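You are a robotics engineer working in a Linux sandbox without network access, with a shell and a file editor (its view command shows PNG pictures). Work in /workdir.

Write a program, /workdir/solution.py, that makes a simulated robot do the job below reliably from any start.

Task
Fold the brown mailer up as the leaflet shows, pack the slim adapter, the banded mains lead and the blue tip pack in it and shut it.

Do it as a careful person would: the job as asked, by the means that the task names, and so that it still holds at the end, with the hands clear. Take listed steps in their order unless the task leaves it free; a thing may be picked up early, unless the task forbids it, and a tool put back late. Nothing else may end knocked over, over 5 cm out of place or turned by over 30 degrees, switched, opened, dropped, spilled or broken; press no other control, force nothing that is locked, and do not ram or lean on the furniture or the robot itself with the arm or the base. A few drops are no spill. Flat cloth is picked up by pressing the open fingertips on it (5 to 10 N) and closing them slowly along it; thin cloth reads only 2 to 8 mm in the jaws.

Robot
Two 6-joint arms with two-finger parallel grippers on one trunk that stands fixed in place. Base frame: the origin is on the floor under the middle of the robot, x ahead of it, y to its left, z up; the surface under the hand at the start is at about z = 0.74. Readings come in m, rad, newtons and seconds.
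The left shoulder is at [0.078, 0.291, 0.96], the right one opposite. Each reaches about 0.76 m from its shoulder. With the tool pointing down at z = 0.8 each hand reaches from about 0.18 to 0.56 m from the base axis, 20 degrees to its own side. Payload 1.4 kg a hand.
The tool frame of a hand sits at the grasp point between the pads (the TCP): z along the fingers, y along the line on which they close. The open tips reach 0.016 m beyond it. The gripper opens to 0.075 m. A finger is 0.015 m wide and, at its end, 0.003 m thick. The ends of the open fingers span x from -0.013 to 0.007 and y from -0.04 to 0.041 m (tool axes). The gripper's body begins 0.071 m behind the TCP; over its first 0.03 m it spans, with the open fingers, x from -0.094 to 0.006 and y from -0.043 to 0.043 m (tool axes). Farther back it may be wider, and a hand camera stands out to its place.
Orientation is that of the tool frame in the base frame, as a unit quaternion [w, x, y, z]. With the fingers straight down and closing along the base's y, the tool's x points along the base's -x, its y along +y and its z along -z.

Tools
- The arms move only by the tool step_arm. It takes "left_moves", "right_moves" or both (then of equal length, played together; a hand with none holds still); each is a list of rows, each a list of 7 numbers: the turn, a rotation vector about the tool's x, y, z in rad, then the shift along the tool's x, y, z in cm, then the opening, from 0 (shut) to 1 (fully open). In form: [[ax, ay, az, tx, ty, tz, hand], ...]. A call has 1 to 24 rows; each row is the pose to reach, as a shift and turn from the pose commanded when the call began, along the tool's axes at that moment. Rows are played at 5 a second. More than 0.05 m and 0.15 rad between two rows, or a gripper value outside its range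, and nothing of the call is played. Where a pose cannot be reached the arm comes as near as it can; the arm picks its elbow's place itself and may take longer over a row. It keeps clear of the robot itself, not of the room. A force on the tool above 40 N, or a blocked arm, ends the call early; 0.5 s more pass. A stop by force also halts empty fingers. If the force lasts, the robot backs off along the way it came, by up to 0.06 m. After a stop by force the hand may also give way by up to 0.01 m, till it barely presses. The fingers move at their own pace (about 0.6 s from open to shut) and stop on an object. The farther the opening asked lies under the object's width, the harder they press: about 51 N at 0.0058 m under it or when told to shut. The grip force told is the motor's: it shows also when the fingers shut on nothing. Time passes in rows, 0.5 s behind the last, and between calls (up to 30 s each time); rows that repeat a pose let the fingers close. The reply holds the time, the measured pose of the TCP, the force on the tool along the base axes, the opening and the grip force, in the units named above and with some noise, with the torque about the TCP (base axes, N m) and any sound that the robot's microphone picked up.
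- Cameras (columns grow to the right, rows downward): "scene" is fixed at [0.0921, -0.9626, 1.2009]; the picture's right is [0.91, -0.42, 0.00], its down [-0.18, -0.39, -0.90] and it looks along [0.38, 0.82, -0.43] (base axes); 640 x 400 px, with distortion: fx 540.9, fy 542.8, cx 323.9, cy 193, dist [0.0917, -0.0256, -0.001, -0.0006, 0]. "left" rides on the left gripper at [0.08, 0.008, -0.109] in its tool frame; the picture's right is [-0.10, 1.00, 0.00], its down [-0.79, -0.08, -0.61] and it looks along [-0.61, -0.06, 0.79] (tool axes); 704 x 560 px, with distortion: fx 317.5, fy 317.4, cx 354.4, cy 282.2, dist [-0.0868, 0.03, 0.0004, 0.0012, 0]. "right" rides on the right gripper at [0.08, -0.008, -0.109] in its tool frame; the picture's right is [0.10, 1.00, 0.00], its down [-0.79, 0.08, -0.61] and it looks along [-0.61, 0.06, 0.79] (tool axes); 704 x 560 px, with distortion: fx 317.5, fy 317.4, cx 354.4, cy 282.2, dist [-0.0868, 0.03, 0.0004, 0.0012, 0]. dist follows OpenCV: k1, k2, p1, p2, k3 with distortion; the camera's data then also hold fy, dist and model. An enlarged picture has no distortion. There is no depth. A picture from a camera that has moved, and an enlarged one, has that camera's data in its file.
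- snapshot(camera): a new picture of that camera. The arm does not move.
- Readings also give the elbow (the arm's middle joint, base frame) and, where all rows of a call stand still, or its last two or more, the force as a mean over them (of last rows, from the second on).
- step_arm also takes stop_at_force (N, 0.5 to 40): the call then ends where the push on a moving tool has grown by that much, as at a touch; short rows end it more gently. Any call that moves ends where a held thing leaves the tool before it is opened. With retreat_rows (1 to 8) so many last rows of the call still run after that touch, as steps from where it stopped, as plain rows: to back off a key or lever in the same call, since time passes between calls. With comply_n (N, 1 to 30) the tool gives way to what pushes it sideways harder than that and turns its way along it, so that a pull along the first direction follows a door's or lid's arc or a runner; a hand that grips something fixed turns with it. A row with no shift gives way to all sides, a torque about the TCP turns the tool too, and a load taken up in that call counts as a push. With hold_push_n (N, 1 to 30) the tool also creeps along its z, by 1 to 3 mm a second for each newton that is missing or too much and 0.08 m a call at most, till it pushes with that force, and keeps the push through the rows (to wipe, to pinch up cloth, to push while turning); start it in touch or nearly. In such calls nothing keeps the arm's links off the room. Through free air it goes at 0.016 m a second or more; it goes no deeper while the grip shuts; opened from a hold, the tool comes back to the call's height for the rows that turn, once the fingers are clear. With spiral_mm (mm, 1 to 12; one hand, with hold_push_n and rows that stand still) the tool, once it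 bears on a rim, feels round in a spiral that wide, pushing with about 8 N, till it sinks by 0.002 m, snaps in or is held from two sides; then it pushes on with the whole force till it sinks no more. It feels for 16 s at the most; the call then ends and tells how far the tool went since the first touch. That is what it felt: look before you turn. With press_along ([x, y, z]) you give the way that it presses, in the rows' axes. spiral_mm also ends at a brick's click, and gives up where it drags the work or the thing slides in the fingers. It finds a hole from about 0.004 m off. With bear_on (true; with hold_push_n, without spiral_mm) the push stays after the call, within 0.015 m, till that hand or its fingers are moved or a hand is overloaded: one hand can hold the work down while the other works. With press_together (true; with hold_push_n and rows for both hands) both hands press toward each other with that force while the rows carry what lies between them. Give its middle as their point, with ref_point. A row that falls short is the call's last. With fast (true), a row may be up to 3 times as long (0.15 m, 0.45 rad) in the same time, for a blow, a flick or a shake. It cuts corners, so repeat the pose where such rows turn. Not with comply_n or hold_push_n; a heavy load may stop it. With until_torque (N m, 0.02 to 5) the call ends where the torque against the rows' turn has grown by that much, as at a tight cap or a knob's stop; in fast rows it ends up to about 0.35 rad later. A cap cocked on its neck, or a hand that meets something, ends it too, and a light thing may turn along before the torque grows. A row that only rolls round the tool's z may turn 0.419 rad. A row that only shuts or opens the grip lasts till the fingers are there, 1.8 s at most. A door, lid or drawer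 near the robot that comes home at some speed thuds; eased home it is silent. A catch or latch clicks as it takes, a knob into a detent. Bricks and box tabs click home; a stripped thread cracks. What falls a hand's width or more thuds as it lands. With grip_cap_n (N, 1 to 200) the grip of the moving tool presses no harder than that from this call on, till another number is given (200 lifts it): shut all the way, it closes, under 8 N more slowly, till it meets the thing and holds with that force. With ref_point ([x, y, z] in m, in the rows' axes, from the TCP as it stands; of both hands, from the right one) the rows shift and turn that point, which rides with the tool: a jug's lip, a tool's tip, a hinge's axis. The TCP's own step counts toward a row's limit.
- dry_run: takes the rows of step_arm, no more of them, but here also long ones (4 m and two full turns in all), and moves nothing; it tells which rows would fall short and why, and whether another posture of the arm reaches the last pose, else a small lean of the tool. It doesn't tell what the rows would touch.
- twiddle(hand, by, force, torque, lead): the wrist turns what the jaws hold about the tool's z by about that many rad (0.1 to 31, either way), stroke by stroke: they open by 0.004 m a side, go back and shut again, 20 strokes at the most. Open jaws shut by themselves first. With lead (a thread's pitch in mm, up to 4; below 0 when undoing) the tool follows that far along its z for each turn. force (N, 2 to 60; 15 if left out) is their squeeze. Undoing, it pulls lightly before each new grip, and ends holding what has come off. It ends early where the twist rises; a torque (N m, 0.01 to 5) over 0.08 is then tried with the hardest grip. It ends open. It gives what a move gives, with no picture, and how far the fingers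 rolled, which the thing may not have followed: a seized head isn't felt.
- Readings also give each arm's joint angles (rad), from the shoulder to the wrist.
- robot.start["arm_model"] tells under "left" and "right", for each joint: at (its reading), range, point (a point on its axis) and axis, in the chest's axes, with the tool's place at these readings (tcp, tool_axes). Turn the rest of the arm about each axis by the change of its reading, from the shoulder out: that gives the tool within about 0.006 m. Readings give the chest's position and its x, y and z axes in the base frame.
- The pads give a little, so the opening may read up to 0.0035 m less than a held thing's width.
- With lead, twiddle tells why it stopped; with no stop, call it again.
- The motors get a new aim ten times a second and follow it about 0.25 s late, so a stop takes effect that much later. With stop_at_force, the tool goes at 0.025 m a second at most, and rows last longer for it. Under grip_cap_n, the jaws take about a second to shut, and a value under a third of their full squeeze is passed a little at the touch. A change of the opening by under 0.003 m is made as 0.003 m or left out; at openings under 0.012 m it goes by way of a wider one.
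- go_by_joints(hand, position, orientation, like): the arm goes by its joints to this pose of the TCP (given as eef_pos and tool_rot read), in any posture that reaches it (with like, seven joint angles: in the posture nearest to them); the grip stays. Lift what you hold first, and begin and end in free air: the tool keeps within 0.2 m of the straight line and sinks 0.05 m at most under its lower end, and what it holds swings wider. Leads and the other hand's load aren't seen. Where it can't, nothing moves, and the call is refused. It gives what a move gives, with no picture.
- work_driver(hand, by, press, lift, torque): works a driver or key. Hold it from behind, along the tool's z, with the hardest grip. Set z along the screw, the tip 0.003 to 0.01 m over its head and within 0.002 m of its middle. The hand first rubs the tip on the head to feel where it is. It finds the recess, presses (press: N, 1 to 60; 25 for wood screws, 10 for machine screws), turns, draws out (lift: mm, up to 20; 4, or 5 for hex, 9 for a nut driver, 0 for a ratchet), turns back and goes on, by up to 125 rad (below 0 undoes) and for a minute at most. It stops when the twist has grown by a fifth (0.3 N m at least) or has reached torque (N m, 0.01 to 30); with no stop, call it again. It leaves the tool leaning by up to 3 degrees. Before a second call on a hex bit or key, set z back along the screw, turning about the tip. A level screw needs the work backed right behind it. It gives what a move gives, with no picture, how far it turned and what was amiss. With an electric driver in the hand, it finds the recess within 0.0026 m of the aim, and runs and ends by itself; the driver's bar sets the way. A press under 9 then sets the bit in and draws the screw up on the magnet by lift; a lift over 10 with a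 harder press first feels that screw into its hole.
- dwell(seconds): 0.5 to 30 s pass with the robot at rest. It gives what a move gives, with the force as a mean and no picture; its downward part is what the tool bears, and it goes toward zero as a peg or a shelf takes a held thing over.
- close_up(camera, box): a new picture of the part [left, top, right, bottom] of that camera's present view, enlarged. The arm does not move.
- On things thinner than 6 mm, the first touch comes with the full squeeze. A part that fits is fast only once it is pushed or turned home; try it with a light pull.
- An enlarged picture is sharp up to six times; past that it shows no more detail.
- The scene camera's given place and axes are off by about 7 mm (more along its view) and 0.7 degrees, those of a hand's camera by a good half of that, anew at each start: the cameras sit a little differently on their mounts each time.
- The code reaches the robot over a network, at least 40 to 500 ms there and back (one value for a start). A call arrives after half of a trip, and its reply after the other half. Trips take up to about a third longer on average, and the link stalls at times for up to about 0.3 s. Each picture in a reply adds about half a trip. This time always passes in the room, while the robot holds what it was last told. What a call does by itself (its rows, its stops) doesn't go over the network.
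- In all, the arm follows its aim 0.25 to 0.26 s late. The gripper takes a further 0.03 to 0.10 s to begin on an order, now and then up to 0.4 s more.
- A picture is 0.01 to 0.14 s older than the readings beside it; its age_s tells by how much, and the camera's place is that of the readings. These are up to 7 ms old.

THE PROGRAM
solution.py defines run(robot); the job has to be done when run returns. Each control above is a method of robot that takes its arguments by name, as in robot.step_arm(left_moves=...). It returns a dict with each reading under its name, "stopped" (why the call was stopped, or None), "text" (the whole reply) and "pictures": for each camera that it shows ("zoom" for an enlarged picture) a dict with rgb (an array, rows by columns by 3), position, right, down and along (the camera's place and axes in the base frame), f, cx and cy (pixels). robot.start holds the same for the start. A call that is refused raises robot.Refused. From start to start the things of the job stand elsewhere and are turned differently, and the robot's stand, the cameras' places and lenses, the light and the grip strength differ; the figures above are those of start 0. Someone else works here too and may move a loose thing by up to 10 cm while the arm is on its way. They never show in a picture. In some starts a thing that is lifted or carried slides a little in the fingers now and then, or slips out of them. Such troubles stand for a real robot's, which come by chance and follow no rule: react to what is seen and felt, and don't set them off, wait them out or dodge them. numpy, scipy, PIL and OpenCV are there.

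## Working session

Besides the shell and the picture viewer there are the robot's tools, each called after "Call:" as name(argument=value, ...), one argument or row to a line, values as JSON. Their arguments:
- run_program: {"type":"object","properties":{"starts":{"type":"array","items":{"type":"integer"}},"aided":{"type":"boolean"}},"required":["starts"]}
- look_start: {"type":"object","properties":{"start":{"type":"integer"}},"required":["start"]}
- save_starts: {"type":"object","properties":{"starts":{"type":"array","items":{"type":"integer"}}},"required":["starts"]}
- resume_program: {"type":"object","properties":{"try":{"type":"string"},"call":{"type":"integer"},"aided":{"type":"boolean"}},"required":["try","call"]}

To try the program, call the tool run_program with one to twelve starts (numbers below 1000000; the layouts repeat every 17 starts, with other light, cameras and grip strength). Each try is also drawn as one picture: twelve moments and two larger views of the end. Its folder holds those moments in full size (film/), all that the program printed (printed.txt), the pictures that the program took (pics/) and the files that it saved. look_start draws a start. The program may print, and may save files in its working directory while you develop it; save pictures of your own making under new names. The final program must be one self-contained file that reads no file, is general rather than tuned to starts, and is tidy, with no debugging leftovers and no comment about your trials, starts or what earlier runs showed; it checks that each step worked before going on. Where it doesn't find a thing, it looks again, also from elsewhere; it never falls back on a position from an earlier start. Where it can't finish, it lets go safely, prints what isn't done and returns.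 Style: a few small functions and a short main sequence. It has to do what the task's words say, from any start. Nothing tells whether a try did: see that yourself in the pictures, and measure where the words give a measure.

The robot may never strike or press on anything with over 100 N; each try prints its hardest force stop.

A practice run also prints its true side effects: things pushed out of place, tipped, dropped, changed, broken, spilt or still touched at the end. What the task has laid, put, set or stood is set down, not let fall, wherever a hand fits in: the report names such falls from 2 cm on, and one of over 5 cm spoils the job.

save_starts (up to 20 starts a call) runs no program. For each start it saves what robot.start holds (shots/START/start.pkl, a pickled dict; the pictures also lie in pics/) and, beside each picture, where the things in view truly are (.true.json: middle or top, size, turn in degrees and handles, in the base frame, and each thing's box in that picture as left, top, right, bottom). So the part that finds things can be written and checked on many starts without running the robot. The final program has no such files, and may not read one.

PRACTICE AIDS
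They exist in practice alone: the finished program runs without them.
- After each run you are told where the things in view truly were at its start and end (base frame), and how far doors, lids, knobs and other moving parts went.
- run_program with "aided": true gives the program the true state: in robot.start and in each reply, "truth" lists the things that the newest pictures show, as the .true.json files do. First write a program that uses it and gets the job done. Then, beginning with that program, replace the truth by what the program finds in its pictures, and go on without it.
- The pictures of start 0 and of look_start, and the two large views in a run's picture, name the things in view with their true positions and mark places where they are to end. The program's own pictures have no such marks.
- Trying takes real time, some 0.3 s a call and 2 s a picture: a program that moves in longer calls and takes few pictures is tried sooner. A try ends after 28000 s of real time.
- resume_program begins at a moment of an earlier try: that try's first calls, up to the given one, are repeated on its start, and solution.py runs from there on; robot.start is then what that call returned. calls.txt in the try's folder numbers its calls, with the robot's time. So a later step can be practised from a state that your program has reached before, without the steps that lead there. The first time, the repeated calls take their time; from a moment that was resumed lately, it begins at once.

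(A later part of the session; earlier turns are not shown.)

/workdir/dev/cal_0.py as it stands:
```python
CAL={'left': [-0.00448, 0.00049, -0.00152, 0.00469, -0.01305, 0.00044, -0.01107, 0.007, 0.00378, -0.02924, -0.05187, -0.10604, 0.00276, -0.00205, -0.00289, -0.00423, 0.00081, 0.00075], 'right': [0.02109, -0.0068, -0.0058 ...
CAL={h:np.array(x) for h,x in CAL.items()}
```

Call:
run_program(
  starts=[0,7,12],
  aided=true,
)

```text
start 0: the program ran to its end; ended at 104 s after 48 calls; force stops 0; side effects: none; picture: runs/030_start0/film.png
truly, at the start (base frame, m): brown mailer middle [0.366, -0.027, 0.741], turned -78.0 degrees; slim adapter middle [0.411, 0.278, 0.753], turned -7.0 degrees; brown mailer inside top [0.37, -0.026, 0.743], turned -78.0 degrees; banded mains lead middle [0.544, 0.354, 0.749], turned -165.0 degrees; blue tip pack middle [0.369, -0.336, 0.749], turned -59.0 degrees; brown mailer right front ear middle [0.299, -0.173, 0.741], turned to -0.0 degrees (shut 90.0, open 0.0); brown mailer right outer wall middle [0.395, -0.161, 0.741], turned to 0.0 degrees (shut 90.0, open 0.0); brown mailer front wall middle [0.27, -0.047, 0.741], turned to 0.0 degrees (shut 90.0, open 0.0); brown mailer left inner wall middle [0.321, 0.18, 0.741], turned to 0.0 degrees (shut 90.0, open 0.0); brown mailer left wall top middle [0.328, 0.144, 0.741], turned to 0.0 degrees (shut 90.0, open 0.0); brown mailer right wall top middle [0.403, -0.197, 0.741], turned to 0.0 degrees (shut 90.0, open 0.0); brown mailer left outer wall middle [0.336, 0.108, 0.741], turned to 0.0 degrees (shut 90.0, open 0.0); brown mailer left front ear middle [0.244, 0.079, 0.741], turned to -0.0 degrees (shut 90.0, open 0.0); brown mailer right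 inner wall middle [0.411, -0.233, 0.741], turned to 0.0 degrees (shut 90.0, open 0.0); brown mailer right back ear middle [0.488, -0.132, 0.741], turned to 0.0 degrees (shut 90.0, open 0.0); brown mailer left back ear middle [0.433, 0.12, 0.741], turned to 0.0 degrees (shut 90.0, open 0.0)
truly, at the end (base frame, m): brown mailer middle [0.366, -0.027, 0.741], turned -78.0 degrees; slim adapter middle [0.411, 0.278, 0.753], turned -7.0 degrees; brown mailer inside top [0.37, -0.026, 0.743], turned -78.0 degrees; banded mains lead middle [0.544, 0.354, 0.749], turned -165.0 degrees; blue tip pack middle [0.369, -0.336, 0.749], turned -59.0 degrees; brown mailer left inner wall middle [0.321, 0.18, 0.741], turned to 0.0 degrees (shut 90.0, open 0.0); brown mailer left wall top middle [0.328, 0.144, 0.741], turned to 0.0 degrees (shut 90.0, open 0.0); brown mailer right back ear middle [0.488, -0.132, 0.741], turned to 0.0 degrees (shut 90.0, open 0.0); brown mailer left outer wall middle [0.336, 0.108, 0.741], turned to 0.0 degrees (shut 90.0, open 0.0); brown mailer right wall top middle [0.403, -0.197, 0.741], turned to 0.0 degrees (shut 90.0, open 0.0); brown mailer right inner wall middle [0.411, -0.233, 0.741], turned to 0.0 degrees (shut 90.0, open 0.0); brown mailer right outer wall middle [0.395, -0.161, 0.741], turned to 0.0 degrees (shut 90.0, open 0.0); brown mailer left back ear middle [0.433, 0.12, 0.741], turned to 0.0 degrees (shut 90.0, open 0.0); brown mailer left front ear middle [0.244, 0.079, 0.741], turned to -0.0 degrees (shut 90.0, open 0.0); brown mailer right lid wing middle [0.582, -0.1, 0.741], turned to 0.0 degrees (shut 90.0, open 0.0); brown mailer right front ear middle [0.299, -0.173, 0.741], turned to -0.0 degrees (shut 90.0, open 0.0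)
truly, parts that move: brown mailer right front ear turns from 90 (shut) to 0 (open) degrees: -0 at the start, -0 to -0 on the way, -0 at the end; brown mailer right outer wall turns from 90 (shut) to 0 (open) degrees: 0 at the start, 0 to 0 on the way, 0 at the end; brown mailer front wall turns from 90 (shut) to 0 (open) degrees: 0 at the start, 0 to 0 on the way, 0 at the end; brown mailer left inner wall turns from 90 (shut) to 0 (open) degrees: 0 at the start, 0 to 0 on the way, 0 at the end; brown mailer left wall top turns from 90 (shut) to 0 (open) degrees: 0 at the start, 0 to 0 on the way, 0 at the end; brown mailer right wall top turns from 90 (shut) to 0 (open) degrees: 0 at the start, 0 to 0 on the way, 0 at the end; brown mailer left outer wall turns from 90 (shut) to 0 (open) degrees: 0 at the start, 0 to 0 on the way, 0 at the end; brown mailer left front ear turns from 90 (shut) to 0 (open) degrees: -0 at the start, -0 to -0 on the way, -0 at the end

start 7: the program ran to its end; ended at 88 s after 48 calls; force stops 0; side effects: none; picture: runs/030_start7/film.png
truly, at the start (base frame, m): brown mailer middle [0.348, -0.08, 0.741], turned -88.0 degrees; slim adapter middle [0.368, 0.275, 0.753], turned -109.0 degrees; brown mailer inside top [0.352, -0.08, 0.743], turned -88.0 degrees; banded mains lead middle [0.486, 0.251, 0.749], turned 69.0 degrees; blue tip pack middle [0.344, -0.424, 0.749], turned -116.0 degrees; brown mailer right front ear middle [0.255, -0.212, 0.741], turned to -0.0 degrees (shut 90.0, open 0.0); brown mailer right outer wall middle [0.352, -0.217, 0.741], turned to 0.0 degrees (shut 90.0, open 0.0); brown mailer front wall middle [0.25, -0.083, 0.741], turned to 0.0 degrees (shut 90.0, open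 0.0); brown mailer right wall top middle [0.353, -0.254, 0.741], turned to 0.0 degrees (shut 90.0, open 0.0); brown mailer left front ear middle [0.247, 0.046, 0.741], turned to -0.0 degrees (shut 90.0, open 0.0); brown mailer left wall top middle [0.342, 0.095, 0.741], turned to 0.0 degrees (shut 90.0, open 0.0); brown mailer right inner wall middle [0.355, -0.291, 0.741], turned to 0.0 degrees (shut 90.0, open 0.0); brown mailer left inner wall middle [0.341, 0.132, 0.741], turned to 0.0 degrees (shut 90.0, open 0.0); brown mailer left outer wall middle [0.343, 0.058, 0.741], turned to 0.0 degrees (shut 90.0, open 0.0); brown mailer right back ear middle [0.449, -0.205, 0.741], turned to 0.0 degrees (shut 90.0, open 0.0); brown mailer back wall middle [0.446, -0.076, 0.741], turned to -0.0 degrees (shut 90.0, open 0.0)
truly, at the end (base frame, m): brown mailer middle [0.348, -0.08, 0.741], turned -88.0 degrees; slim adapter middle [0.368, 0.275, 0.753], turned -109.0 degrees; brown mailer inside top [0.352, -0.08, 0.743], turned -88.0 degrees; banded mains lead middle [0.486, 0.251, 0.749], turned 69.0 degrees; blue tip pack middle [0.344, -0.424, 0.749], turned -116.0 degrees; brown mailer left inner wall middle [0.341, 0.132, 0.741], turned to 0.0 degrees (shut 90.0, open 0.0); brown mailer right back ear middle [0.449, -0.205, 0.741], turned to 0.0 degrees (shut 90.0, open 0.0); brown mailer right lid wing middle [0.547, -0.191, 0.741], turned to 0.0 degrees (shut 90.0, open 0.0); brown mailer left wall top middle [0.342, 0.095, 0.741], turned to 0.0 degrees (shut 90.0, open 0.0); brown mailer back wall middle [0.446, -0.076, 0.741], turned to -0.0 degrees (shut 90.0, open 0.0); brown mailer left outer wall middle [0.343, 0.058, 0.741], turned to 0.0 degrees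 (shut 90.0, open 0.0); brown mailer right outer wall middle [0.352, -0.217, 0.741], turned to 0.0 degrees (shut 90.0, open 0.0); brown mailer lid middle [0.542, -0.073, 0.741], turned to -0.0 degrees (shut 90.0, open 0.0); brown mailer right wall top middle [0.353, -0.254, 0.741], turned to 0.0 degrees (shut 90.0, open 0.0); brown mailer right inner wall middle [0.355, -0.291, 0.741], turned to 0.0 degrees (shut 90.0, open 0.0); brown mailer left back ear middle [0.44, 0.052, 0.741], turned to 0.0 degrees (shut 90.0, open 0.0)
truly, parts that move: brown mailer right front ear turns from 90 (shut) to 0 (open) degrees: -0 at the start, -0 to -0 on the way, -0 at the end; brown mailer right outer wall turns from 90 (shut) to 0 (open) degrees: 0 at the start, 0 to 0 on the way, 0 at the end; brown mailer front wall turns from 90 (shut) to 0 (open) degrees: 0 at the start, 0 to 0 on the way, 0 at the end; brown mailer right wall top turns from 90 (shut) to 0 (open) degrees: 0 at the start, 0 to 0 on the way, 0 at the end; brown mailer left front ear turns from 90 (shut) to 0 (open) degrees: -0 at the start, -0 to -0 on the way, -0 at the end; brown mailer left wall top turns from 90 (shut) to 0 (open) degrees: 0 at the start, 0 to 0 on the way, 0 at the end; brown mailer right inner wall turns from 90 (shut) to 0 (open) degrees: 0 at the start, 0 to 0 on the way, 0 at the end; brown mailer left inner wall turns from 90 (shut) to 0 (open) degrees: 0 at the start, 0 to 0 on the way, 0 at the end

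start 12: the program ran to its end; ended at 97 s after 48 calls; force stops 0; side effects: none; picture: runs/030_start12/film.png
truly, at the start (base frame, m): brown mailer middle [0.41, -0.018, 0.741], turned -91.0 degrees; slim adapter middle [0.405, 0.388, 0.753], turned -8.0 degrees; brown mailer inside top [0.414, -0.018, 0.743], turned -91.0 degrees; banded mains lead middle [0.444, 0.283, 0.749], turned -155.0 degrees; blue tip pack middle [0.465, -0.458, 0.749], turned 119.0 degrees; brown mailer left inner wall middle [0.413, 0.193, 0.741], turned to 0.0 degrees (shut 90.0, open 0.0); brown mailer right front ear middle [0.312, -0.146, 0.741], turned to -0.0 degrees (shut 90.0, open 0.0); brown mailer left wall top middle [0.412, 0.156, 0.741], turned to 0.0 degrees (shut 90.0, open 0.0); brown mailer left front ear middle [0.315, 0.111, 0.741], turned to -0.0 degrees (shut 90.0, open 0.0); brown mailer front wall middle [0.313, -0.017, 0.741], turned to 0.0 degrees (shut 90.0, open 0.0); brown mailer left outer wall middle [0.412, 0.119, 0.741], turned to 0.0 degrees (shut 90.0, open 0.0); brown mailer right outer wall middle [0.409, -0.156, 0.741], turned to 0.0 degrees (shut 90.0, open 0.0); brown mailer right wall top middle [0.408, -0.193, 0.741], turned to 0.0 degrees (shut 90.0, open 0.0); brown mailer right inner wall middle [0.408, -0.23, 0.741], turned to 0.0 degrees (shut 90.0, open 0.0); brown mailer left back ear middle [0.509, 0.109, 0.741], turned to 0.0 degrees (shut 90.0, open 0.0); brown mailer right back ear middle [0.506, -0.148, 0.741], turned to 0.0 degrees (shut 90.0, open 0.0)
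truly, at the end (base frame, m): brown mailer middle [0.41, -0.018, 0.741], turned -91.0 degrees; slim adapter middle [0.405, 0.388, 0.753], turned -8.0 degrees; brown mailer inside top [0.414, -0.018, 0.743], turned -91.0 degrees; banded mains lead middle [0.444, 0.283, 0.749], turned -155.0 degrees; blue tip pack middle [0.465, -0.458, 0.749], turned 119.0 degrees; brown mailer left inner wall middle [0.413, 0.193, 0.741], turned to 0.0 degrees (shut 90.0, open 0.0); brown mailer right back ear middle [0.506, -0.148, 0.741], turned to 0.0 degrees (shut 90.0, open 0.0); brown mailer left front ear middle [0.315, 0.111, 0.741], turned to -0.0 degrees (shut 90.0, open 0.0); brown mailer left wall top middle [0.412, 0.156, 0.741], turned to 0.0 degrees (shut 90.0, open 0.0); brown mailer right wall top middle [0.408, -0.193, 0.741], turned to 0.0 degrees (shut 90.0, open 0.0); brown mailer right outer wall middle [0.409, -0.156, 0.741], turned to 0.0 degrees (shut 90.0, open 0.0); brown mailer right inner wall middle [0.408, -0.23, 0.741], turned to 0.0 degrees (shut 90.0, open 0.0); brown mailer left outer wall middle [0.412, 0.119, 0.741], turned to 0.0 degrees (shut 90.0, open 0.0); brown mailer right lid wing middle [0.604, -0.138, 0.741], turned to 0.0 degrees (shut 90.0, open 0.0); brown mailer back wall middle [0.509, -0.02, 0.741], turned to -0.0 degrees (shut 90.0, open 0.0); brown mailer right front ear middle [0.312, -0.146, 0.741], turned to -0.0 degrees (shut 90.0, open 0.0)
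truly, parts that move: brown mailer left inner wall turns from 90 (shut) to 0 (open) degrees: 0 at the start, 0 to 0 on the way, 0 at the end; brown mailer right front ear turns from 90 (shut) to 0 (open) degrees: -0 at the start, -0 to -0 on the way, -0 at the end; brown mailer left wall top turns from 90 (shut) to 0 (open) degrees: 0 at the start, 0 to 0 on the way, 0 at the end; brown mailer left front ear turns from 90 (shut) to 0 (open) degrees: -0 at the start, -0 to -0 on the way, -0 at the end; brown mailer front wall turns from 90 (shut) to 0 (open) degrees: 0 at the start, 0 to 0 on the way, 0 at the end; brown mailer left outer wall turns from 90 (shut) to 0 (open) degrees: 0 at the start, 0 to 0 on the way, 0 at the end; brown mailer right outer wall turns from 90 (shut) to 0 (open) degrees: 0 at the start, 0 to 0 on the way, 0 at the end; brown mailer right wall top turns from 90 (shut) to 0 (open) degrees: 0 at the start, 0 to 0 on the way, 0 at the end
```

```bash
cd /workdir; ls; ls dev; wc -l dev/*.py; cat dev/mk.sh; cat dev/base1.py
```

```text
dev
pics
runs
shots
solution.py
start0
a.txt
arm1.py
arm2.py
b.txt
base0.py
base1.py
cal0.pkl
cal0.py
cal1.py
cal2.py
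cal_0.py
cam.py
exp.py
fit0.py
geo.py
kfit.py
kin0.py
lay.py
mean.npy
mk.sh
mont.py
showmean.py
t1.py
t2.py
tops.py
   44 dev/arm1.py
   86 dev/arm2.py
   13 dev/base0.py
   49 dev/base1.py
   22 dev/cal0.py
   23 dev/cal1.py
   14 dev/cal2.py
    2 dev/cal_0.py
   26 dev/cam.py
   79 dev/exp.py
   74 dev/fit0.py
  135 dev/geo.py
   15 dev/kfit.py
   15 dev/kin0.py
   17 dev/lay.py
   14 dev/mont.py
    8 dev/showmean.py
   19 dev/t1.py
   26 dev/t2.py
   21 dev/tops.py
  702 total
#!/bin/bash
# usage: mk.sh [run call]
cd /workdir
( cat dev/base1.py dev/arm2.py dev/cal_0.py
if [ -n "$1" ]; then python3 -c "
import pickle,glob
st=pickle.load(open(glob.glob('runs/$1*/states.pkl')[0],'rb'))[$2]
print('STATE=pickle.loads(%r)'%pickle.dumps(st))"; else echo STATE=None; fi
cat dev/exp.py - ) > solution.py
import time, pickle
import numpy as np
import cv2
from scipy.spatial.transform import Rotation as Rot
from PIL import Image
np.set_printoptions(precision=4,suppress=True,linewidth=200)
def q2R(q): return Rot.from_quat([q[1],q[2],q[3],q[0]]).as_matrix()
def R2q(R):
    q=Rot.from_matrix(R).as_quat(); return [float(q[3]),float(q[0]),float(q[1]),float(q[2])]
def rv(v): return cv2.Rodrigues(np.asarray(v,float))[0]
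def logR(R): return Rot.from_matrix(R).as_rotvec()
DOWN=np.diag([-1.,1,-1])
def Rz(d): return rv([0,0,np.radians(d)])
def Ry(d): return rv([0,np.radians(d),0])
def Rx(d): return rv([np.radians(d),0,0])
def pose(p=(0,0,0),R=np.eye(3)):
    T=np.eye(4); T[:3,:3]=R; T[:3,3]=p; return T
inv=np.linalg.inv
SIDE={'left':1,'right':-1}
LO=np.array([-2.58,-1.535,.035,-1.535,.035,-2.059]); HI=np.array([3.01,2.059,3.054,1.535,3.106,2.059])
def fk(hand,q,frames=False):
    s=SIDE[hand]
    T1=pose([.06,.3*s,.96],rv([0,0,-s*q[0]]))
    T2=T1@pose([.02,0,0],rv([0,q[1],0]))
    T3=T2@pose([0,0,.264],rv([0,q[2]-np.pi/2,0]))
    T4=T3@pose([.245,0,.06],rv([0,q[3]-np.pi/2,0]))
    T5=T4@pose([0,0,-.074],rv([s*(q[4]-np.pi/2),0,0]))
    T6=T5@pose([0,0,0],rv([0,0,s*q[5]]))
    T=T6@pose([-.044,0,-.1663],DOWN)
    return [T1,T2,T3,T4,T5,T6,T] if frames else T
def ik(hand,T):
    s=SIDE[hand]
    w=T[:3,:3]@[-.044,0,-.1663]+T[:3,3]-[.06,.3*s,.96]
    az=np.arctan2(w[1],w[0]); A=rv([0,0,-az]); w=A@w; R=A@T[:3,:3]; z=R[:,2]
    side=np.arcsin(np.clip(z[1],-1,1)); pitch=np.arctan2(-z[0],-z[2])
    x,h=w[0]-.02+.074*np.sin(pitch),w[2]+.074*np.cos(pitch)
    L1,L2=.264,np.hypot(.245,.06); d=np.hypot(x,h)
    c=(d*d-L1*L1-L2*L2)/(2*L1*L2)
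    if abs(c)>1: return None
    e=np.arccos(c); q2=np.arctan2(x,h)-np.arctan2(L2*np.sin(e),L1+L2*np.cos(e))
    q3=e+np.arctan2(.06,.245); q4=pitch+np.pi-q2-q3
    M=(rv([0,pitch,0])@rv([side,0,0])).T@R@DOWN
    return np.array([-s*az,q2,q3,q4,np.pi/2+s*side,s*np.arctan2(M[1,0],M[0,0])])
def margin(hand,T):
    q=ik(hand,T)
    if q is None: return -9
    return min((q-LO).min(),(HI-q).min(),q[2]-.24)
def joints(r,hand): return np.delete(np.array(r[hand+'_joint angles'],float),2)
def read(r,hand): return pose(r[hand+'_eef_pos'],q2R(r[hand+'_tool_rot']))
```

```bash
cd /workdir; cat dev/arm2.py; cat dev/cal_0.py; cat dev/exp.py
```

```text
def delta(x): return pose(x[:3],rv(x[3:6]))
def lerp(A,B,t):
    return pose(A[:3,3]+t*(B[:3,3]-A[:3,3]),A[:3,:3]@rv(t*logR(A[:3,:3].T@B[:3,:3])))
FR=np.array([.006,.032,.019,.021,.018,.013]); BIAS=np.array([0,-.003,-.008,.002,0,0]); KP=np.array([80,80,80,10,10,10.])
TIP=np.array([0,0,.014,1])
def jac(h,q):
    F=fk(h,q,True); s=SIDE[h]; p=(F[6]@TIP)[:3]
    ax=[-s*F[0][:3,2],F[1][:3,1],F[2][:3,1],F[3][:3,1],s*F[4][:3,0],s*F[5][:3,2]]
    return np.array([np.cross(a,p-T[:3,3]) for a,T in zip(ax,F)]).T
class Arms:
    def __init__(s,robot,cal,state=None):
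        s.robot=robot; s.r=robot.start; s.cal=cal
        s.cmd={h:read(s.r,h) for h in SIDE}; s.grip={h:min(1.,s.r[h+'_gripper_width']/.075) for h in SIDE}
        s.goal={h:s.true(h) for h in SIDE}; s.dir={h:np.zeros(6) for h in SIDE}; s.force={h:np.zeros(3) for h in SIDE}
        s.log=[]; s.trace=[]; s.n=0; s.states={}
        if state: s.cmd,s.grip,s.goal,s.dir,s.n=state[:5]
        if state and len(state)>5: s.force=state[5]
    def base(s,h):
        o=pose([.06,.3*SIDE[h],.96]); return o@delta(s.cal[h][:6])@inv(o)
    def q(s,h): return ik(h,read(s.r,h))
    def true(s,h): return s.base(h)@fk(h,s.q(h)+s.cal[h][6:12])
    def solve(s,h,T):
        q=ik(h,inv(s.base(h))@T); return None if q is None else q-s.cal[h][6:12]
    def push(s,h):
        """force that the tip exerts, from the joints' deflection"""
        q=s.q(h); tau=KP*(ik(h,s.cmd[h])-q-BIAS-.5*FR*s.dir[h]); w=1/(KP*FR)
        return np.linalg.lstsq(jac(h,q).T*w[:,None],tau*w,rcond=None)[0]
    def call(s,name,**k):
        r=getattr(s.robot,name)(**k); s.n+=1
        if 'left_eef_pos' in r:
            s.r=r
            ex=[l for l in r['text'].split('\n') if not any(w in l[:32] for w in ('eef_pos','tool_rot','contact_force','mean force','ft_torque','gripper_','joint angles','_elbow','chest ','joints allow','stops so far')) and not l.startswith('t: ')]
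            if ex: print('   NOTE',s.n,ex)
        s.mark(); return r
    def mark(s): s.states[s.n]=(dict(s.cmd),dict(s.grip),dict(s.goal),dict(s.dir),s.n,dict(s.force))
    def move(s,paths,grip={},force={},step=.02,turn=.1,hold=1,least=1,relax=(),**opt):
        paths={h:(p if isinstance(p,list) else [p]) for h,p in paths.items()}
        N=max([len(p) for p in paths.values()]+[1])
        for h in {*force,*grip,*relax}-set(paths): paths[h]=[s.goal[h]]
        paths={h:p+p[-1:]*(N-len(p)) for h,p in paths.items()}
        goals=[]; prev=dict(s.goal)
        for i in range(N):
            n=least
            for h in paths:
                D=inv(prev[h])@paths[h][i]
                n=max(n,int(np.ceil(np.linalg.norm((D@TIP-TIP)[:3])/step)),int(np.ceil(np.linalg.norm(logR(D[:3,:3]))/turn)))
            o=pose(TIP[:3])
            goals+=[{h:lerp(prev[h]@o,paths[h][i]@o,(k+1)/n)@inv(o) for h in paths} for k in range(n)]
            prev.update({h:paths[h][i] for h in paths})
        rows=[]; cmd=dict(s.cmd); dr=dict(s.dir); qp={h:s.solve(h,s.goal[h]) for h in paths}
        for i,goal in enumerate(goals):
            new={}; m=1; t=(i+1)/len(goals); F={h:s.force[h]*(1-t)+t*np.array(force.get(h,s.force[h])) for h in paths}
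            for h in paths:
                q=s.solve(h,goal[h])
                if q is None or (q<LO).any() or (q>HI).any(): raise RuntimeError(f'unreachable {h} {i} {q} {goal[h][:3,3]}')
                dr[h]=s.dir[h]*(1-t) if h in relax else np.clip(dr[h]+(q-qp[h])/.003,-1,1); qp[h]=q
                new[h]=fk(h,np.clip(q+BIAS+FR*dr[h]+jac(h,q).T@F[h]/KP,LO,HI)); D=inv(cmd[h])@new[h]
                m=max(m,int(np.ceil(np.linalg.norm(D[:3,3])/.048)),int(np.ceil(np.linalg.norm(logR(D[:3,:3]))/.145)))
            for j in range(m): rows.append(({h:lerp(cmd[h],new[h],(j+1)/m) for h in paths},goal,dict(dr),F))
            cmd.update(new)
        rows+=[rows[-1]]*hold
        s.grip.update(grip)
        for a in range(0,len(rows),24):
            k={}; part=rows[a:a+24]
            for h in paths:
                Ci=inv(s.cmd[h]); k[h+'_moves']=[[*map(float,logR((Ci@c[0][h])[:3,:3])),*map(float,100*(Ci@c[0][h])[:3,3]),float(s.grip[h])] for c in part]
            r=s.call('step_arm',**k,**opt)
            for a_,b_ in zip((s.cmd,s.goal,s.dir,s.force),part[-1]): a_.update(b_)
            if r['stopped']:
                print('STOPPED',r['stopped'])
                for h in paths: s.cmd[h]=read(r,h); s.goal[h]=s.true(h)
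            s.mark(); s.trace.append((s.n,dict(s.cmd),{k:v for k,v in r.items() if k not in('pictures','text')}))
            if r['stopped']: break
        return r
    def dry(s,paths):
        k={}
        for h,P in paths.items():
            Ci=inv(s.cmd[h]); k[h+'_moves']=[[*map(float,logR((Ci@c)[:3,:3])),*map(float,100*(Ci@c)[:3,3]),float(s.grip[h])] for c in P]
        return s.call('dry_run',**k)['text']
    def snap(s,cam,tag=''):
        r=s.call('snapshot',camera=cam); p=r['pictures'][cam]
        s.log.append(dict(tag=tag,cam=cam,pic=p,r={k:v for k,v in s.r.items() if k not in('pictures','text','arm_model')},cmd=dict(s.cmd),truth=r.get('truth')))
        return r
    def zoom(s,box,name,cam='scene'):
        r=s.call('close_up',camera=cam,box=box); Image.fromarray(r['pictures']['zoom']['rgb']).save(name+'.png'); return r
    def save(s): pickle.dump(s.trace,open('trace.pkl','wb')); pickle.dump(s.log,open('log.pkl','wb')); pickle.dump(s.states,open('states.pkl','wb'))
CAL={'left': [-0.00448, 0.00049, -0.00152, 0.00469, -0.01305, 0.00044, -0.01107, 0.007, 0.00378, -0.02924, -0.05187, -0.10604, 0.00276, -0.00205, -0.00289, -0.00423, 0.00081, 0.00075], 'right': [0.02109, -0.0068, -0.00582, 0.00425, -0.01785, 0.00027, 0.00663, 0.02163, 0.0017, 0.08874, -0.00409, 0.05954, 0.0012, 0.00137, -0.00134, 0.00372, 0.00176, 0.00168]}
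CAL={h:np.array(x) for h,x in CAL.items()}
B=pose([.366,-.027,.740],Rz(-78))
def ori(az,lean=0,toward=0):
    """camera side at azimuth az; tool points `lean` degrees from straight down toward azimuth `toward`"""
    return Rz(toward)@Ry(-lean)@Rz(az-toward)@np.diag([1.,-1,-1])
def tip(x,y,z,R,off=(0,0,.014)):
    return B@pose(np.array([x,y,z])/1000-R@off,R)
SH={'brown mailer ':'','right ':'R','left ':'L','front ':'F','back ':'B','outer wall':'out','inner wall':'in','wall top':'top','lid wing':'wing',' wall':'','wall':'',' ':''}
def fB(*f): return B[:3,:3]@f
def state(A,r=None):
    r=r or A.r; out=[]
    for t in r.get('truth',[]):
        n=t['name']
        if n=='brown mailer':
            c=inv(B)@[*t['centre'],1]; out.insert(0,f"box {c[0]*1000:.0f},{c[1]*1000:.0f},{c[2]*1000:.0f} y{t['yaw']:.0f} t{t['tilt']}")
        elif 'now' in t and abs(t['now'])>.4:
            for a,b in SH.items(): n=n.replace(a,b)
            out.append(f"{n} {t['now']:.0f}")
    return ' | '.join(out)
def tippos(A,h,off=(0,0,.014)): return (1000*(inv(B)@A.true(h)@[*off,1])[:3]).round(1)
def rep(A,tag,*hs): print(A.n,tag,*[f"{h[0]}({','.join('%.1f'%v for v in tippos(A,h))}) P({','.join('%.1f'%v for v in B[:3,:3].T@A.push(h))})" for h in hs],'::',state(A))
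def look(A,name,w=110,at=(0,0,30)):
    p=A.robot.start['pictures']['scene'] if 'scene' in A.robot.start.get('pictures',{}) else SCENE
    d=(B@[*np.array(at)/1000,1])[:3]-p['position']; u=p['cx']+p['f']*(d@p['right'])/(d@p['along']); v=p['cy']+p['f']*(d@p['down'])/(d@p['along'])
    r=A.zoom([max(0,int(u-w)),max(0,int(v-w/1.6)),int(u+w),int(v+w/1.6)],f'z{A.n:03d}_{name}'); print('   look',name,state(A,r))
SCENE={'position':np.array([0.0921,-0.9626,1.2009]),'right':np.array([0.9055,-0.4243,0.]),'down':np.array([-0.1833,-0.3911,-0.9019]),'along':np.array([0.3827,0.8167,-0.4319]),'f':540.9,'cx':323.9,'cy':193.0}
def sync(A):
    """blank frame from the truth"""
    global B
    T={t['name']:t for t in A.r['truth']}; m=T['brown mailer']; yaw=np.radians(m['yaw'])
    for a,b in [('left outer wall','right outer wall')]:
        a,b='brown mailer '+a,'brown mailer '+b
        if a in T and b in T:
            d=np.array(T[b]['pivot'])-T[a]['pivot']; yaw=np.arctan2(d[1],d[0])
    B=pose([*m['centre'][:2],.740],rv([0,0,yaw])); print('   B',m['centre'],np.degrees(yaw).round(1))
def run(robot):
    A=Arms(robot,CAL,STATE)
    try:
        sync(A); main(A)
    finally: A.save()
L_,R_='left','right'
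def aim(az,inward=0,back=0): return rv(np.radians([back,inward,0]))@Rz(az)@np.diag([1.,-1,-1])
def at(h,x,y,z,R,fy=0,F=None):
    s=-SIDE[h]; M=np.diag([s,1,1]); N=np.diag([1,s,1])
    p=np.array([x,y,z])/1000-R@[0,fy/1000,.014]
    return (B if F is None else F)@pose(M@p,M@R@N)
def fH(h,x,y,z): return B[:3,:3]@[-SIDE[h]*x,y,z]
def where(A,h,fy=0):
    s=-SIDE[h]; return (1000*(inv(B)@A.true(h)@[0,s*fy/1000,.014,1])[:3]*[s,1,1]).round(1)
def rp(A,tag,*hs):
    o=[]
    for h in hs:
        h,fy=(h,0) if isinstance(h,str) else h
        o.append(f"{h[0]}({','.join('%.1f'%v for v in where(A,h,fy))}) P({','.join('%.0f'%v for v in B[:3,:3].T@A.push(h)*[-SIDE[h],1,1])})")
    print(A.n,f"{A.r['t']:.0f}s",tag,*o,'::',state(A))
Z3=np.zeros(3)
FAST=dict(step=.035,turn=.14)
def press(A,h,x,y,R,n,fy=0,z=3):
    A.move({h:at(h,x,y,z+14,R,fy)},hold=0,**FAST)
    A.move({h:at(h,x,y,z-2,R,fy)},step=.006,hold=0)
    A.move({},force={h:[0,0,-n]},least=3,hold=0)
def unpress(A,h,up=40):
    A.move({},force={h:Z3},relax=[h],hold=0,least=2)
    A.move({h:pose([0,0,up/1000])@A.goal[h]},hold=0)
def trick(A,h,x,y,d,R,fy,L,top,holder=None):
    """edge point x,y; d inward unit; L lever; top = angle"""
    d=np.array(d,float); P=lambda s,z:at(h,x+s*d[0],y+s*d[1],z,R,fy); F=lambda n,z:fH(h,n*d[0],n*d[1],z)
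    A.move({h:P(-4,14)},grip={h:1},**FAST); A.move({h:P(-4,-2)},step=.006); rp(A,'land',(h,fy))
    f={h:F(10,-3)}
    if holder: hold=A.force[holder].copy(); f[holder]=hold-F(5,0)
    A.move({h:P(0,-2)},force=f,relax=[h],least=4); rp(A,'push',(h,fy))
    z0=where(A,h,fy)[2]+1
    A.move({},force={h:F(6,0)},least=2,hold=0)
    for a0,a1 in((0,top/2),(top/2,top)):
        t=np.radians(np.linspace(a0,a1,4)[1:]); A.move({h:[P(L*(1-np.cos(a)),z0+L*np.sin(a)) for a in t]},step=.004,hold=1); rp(A,'lift',(h,fy))
    t=t[-1]; f={h:Z3}
    if holder: f[holder]=hold
    A.move({h:P(-10,z0+L*np.sin(t))},force=f); rp(A,'free',(h,fy))
def arcB(th,r,x=72,off=6):
    t=np.radians(th); return x,64+r*np.cos(t)+off*np.sin(t),1.5+r*np.sin(t)-off*np.cos(t)
```

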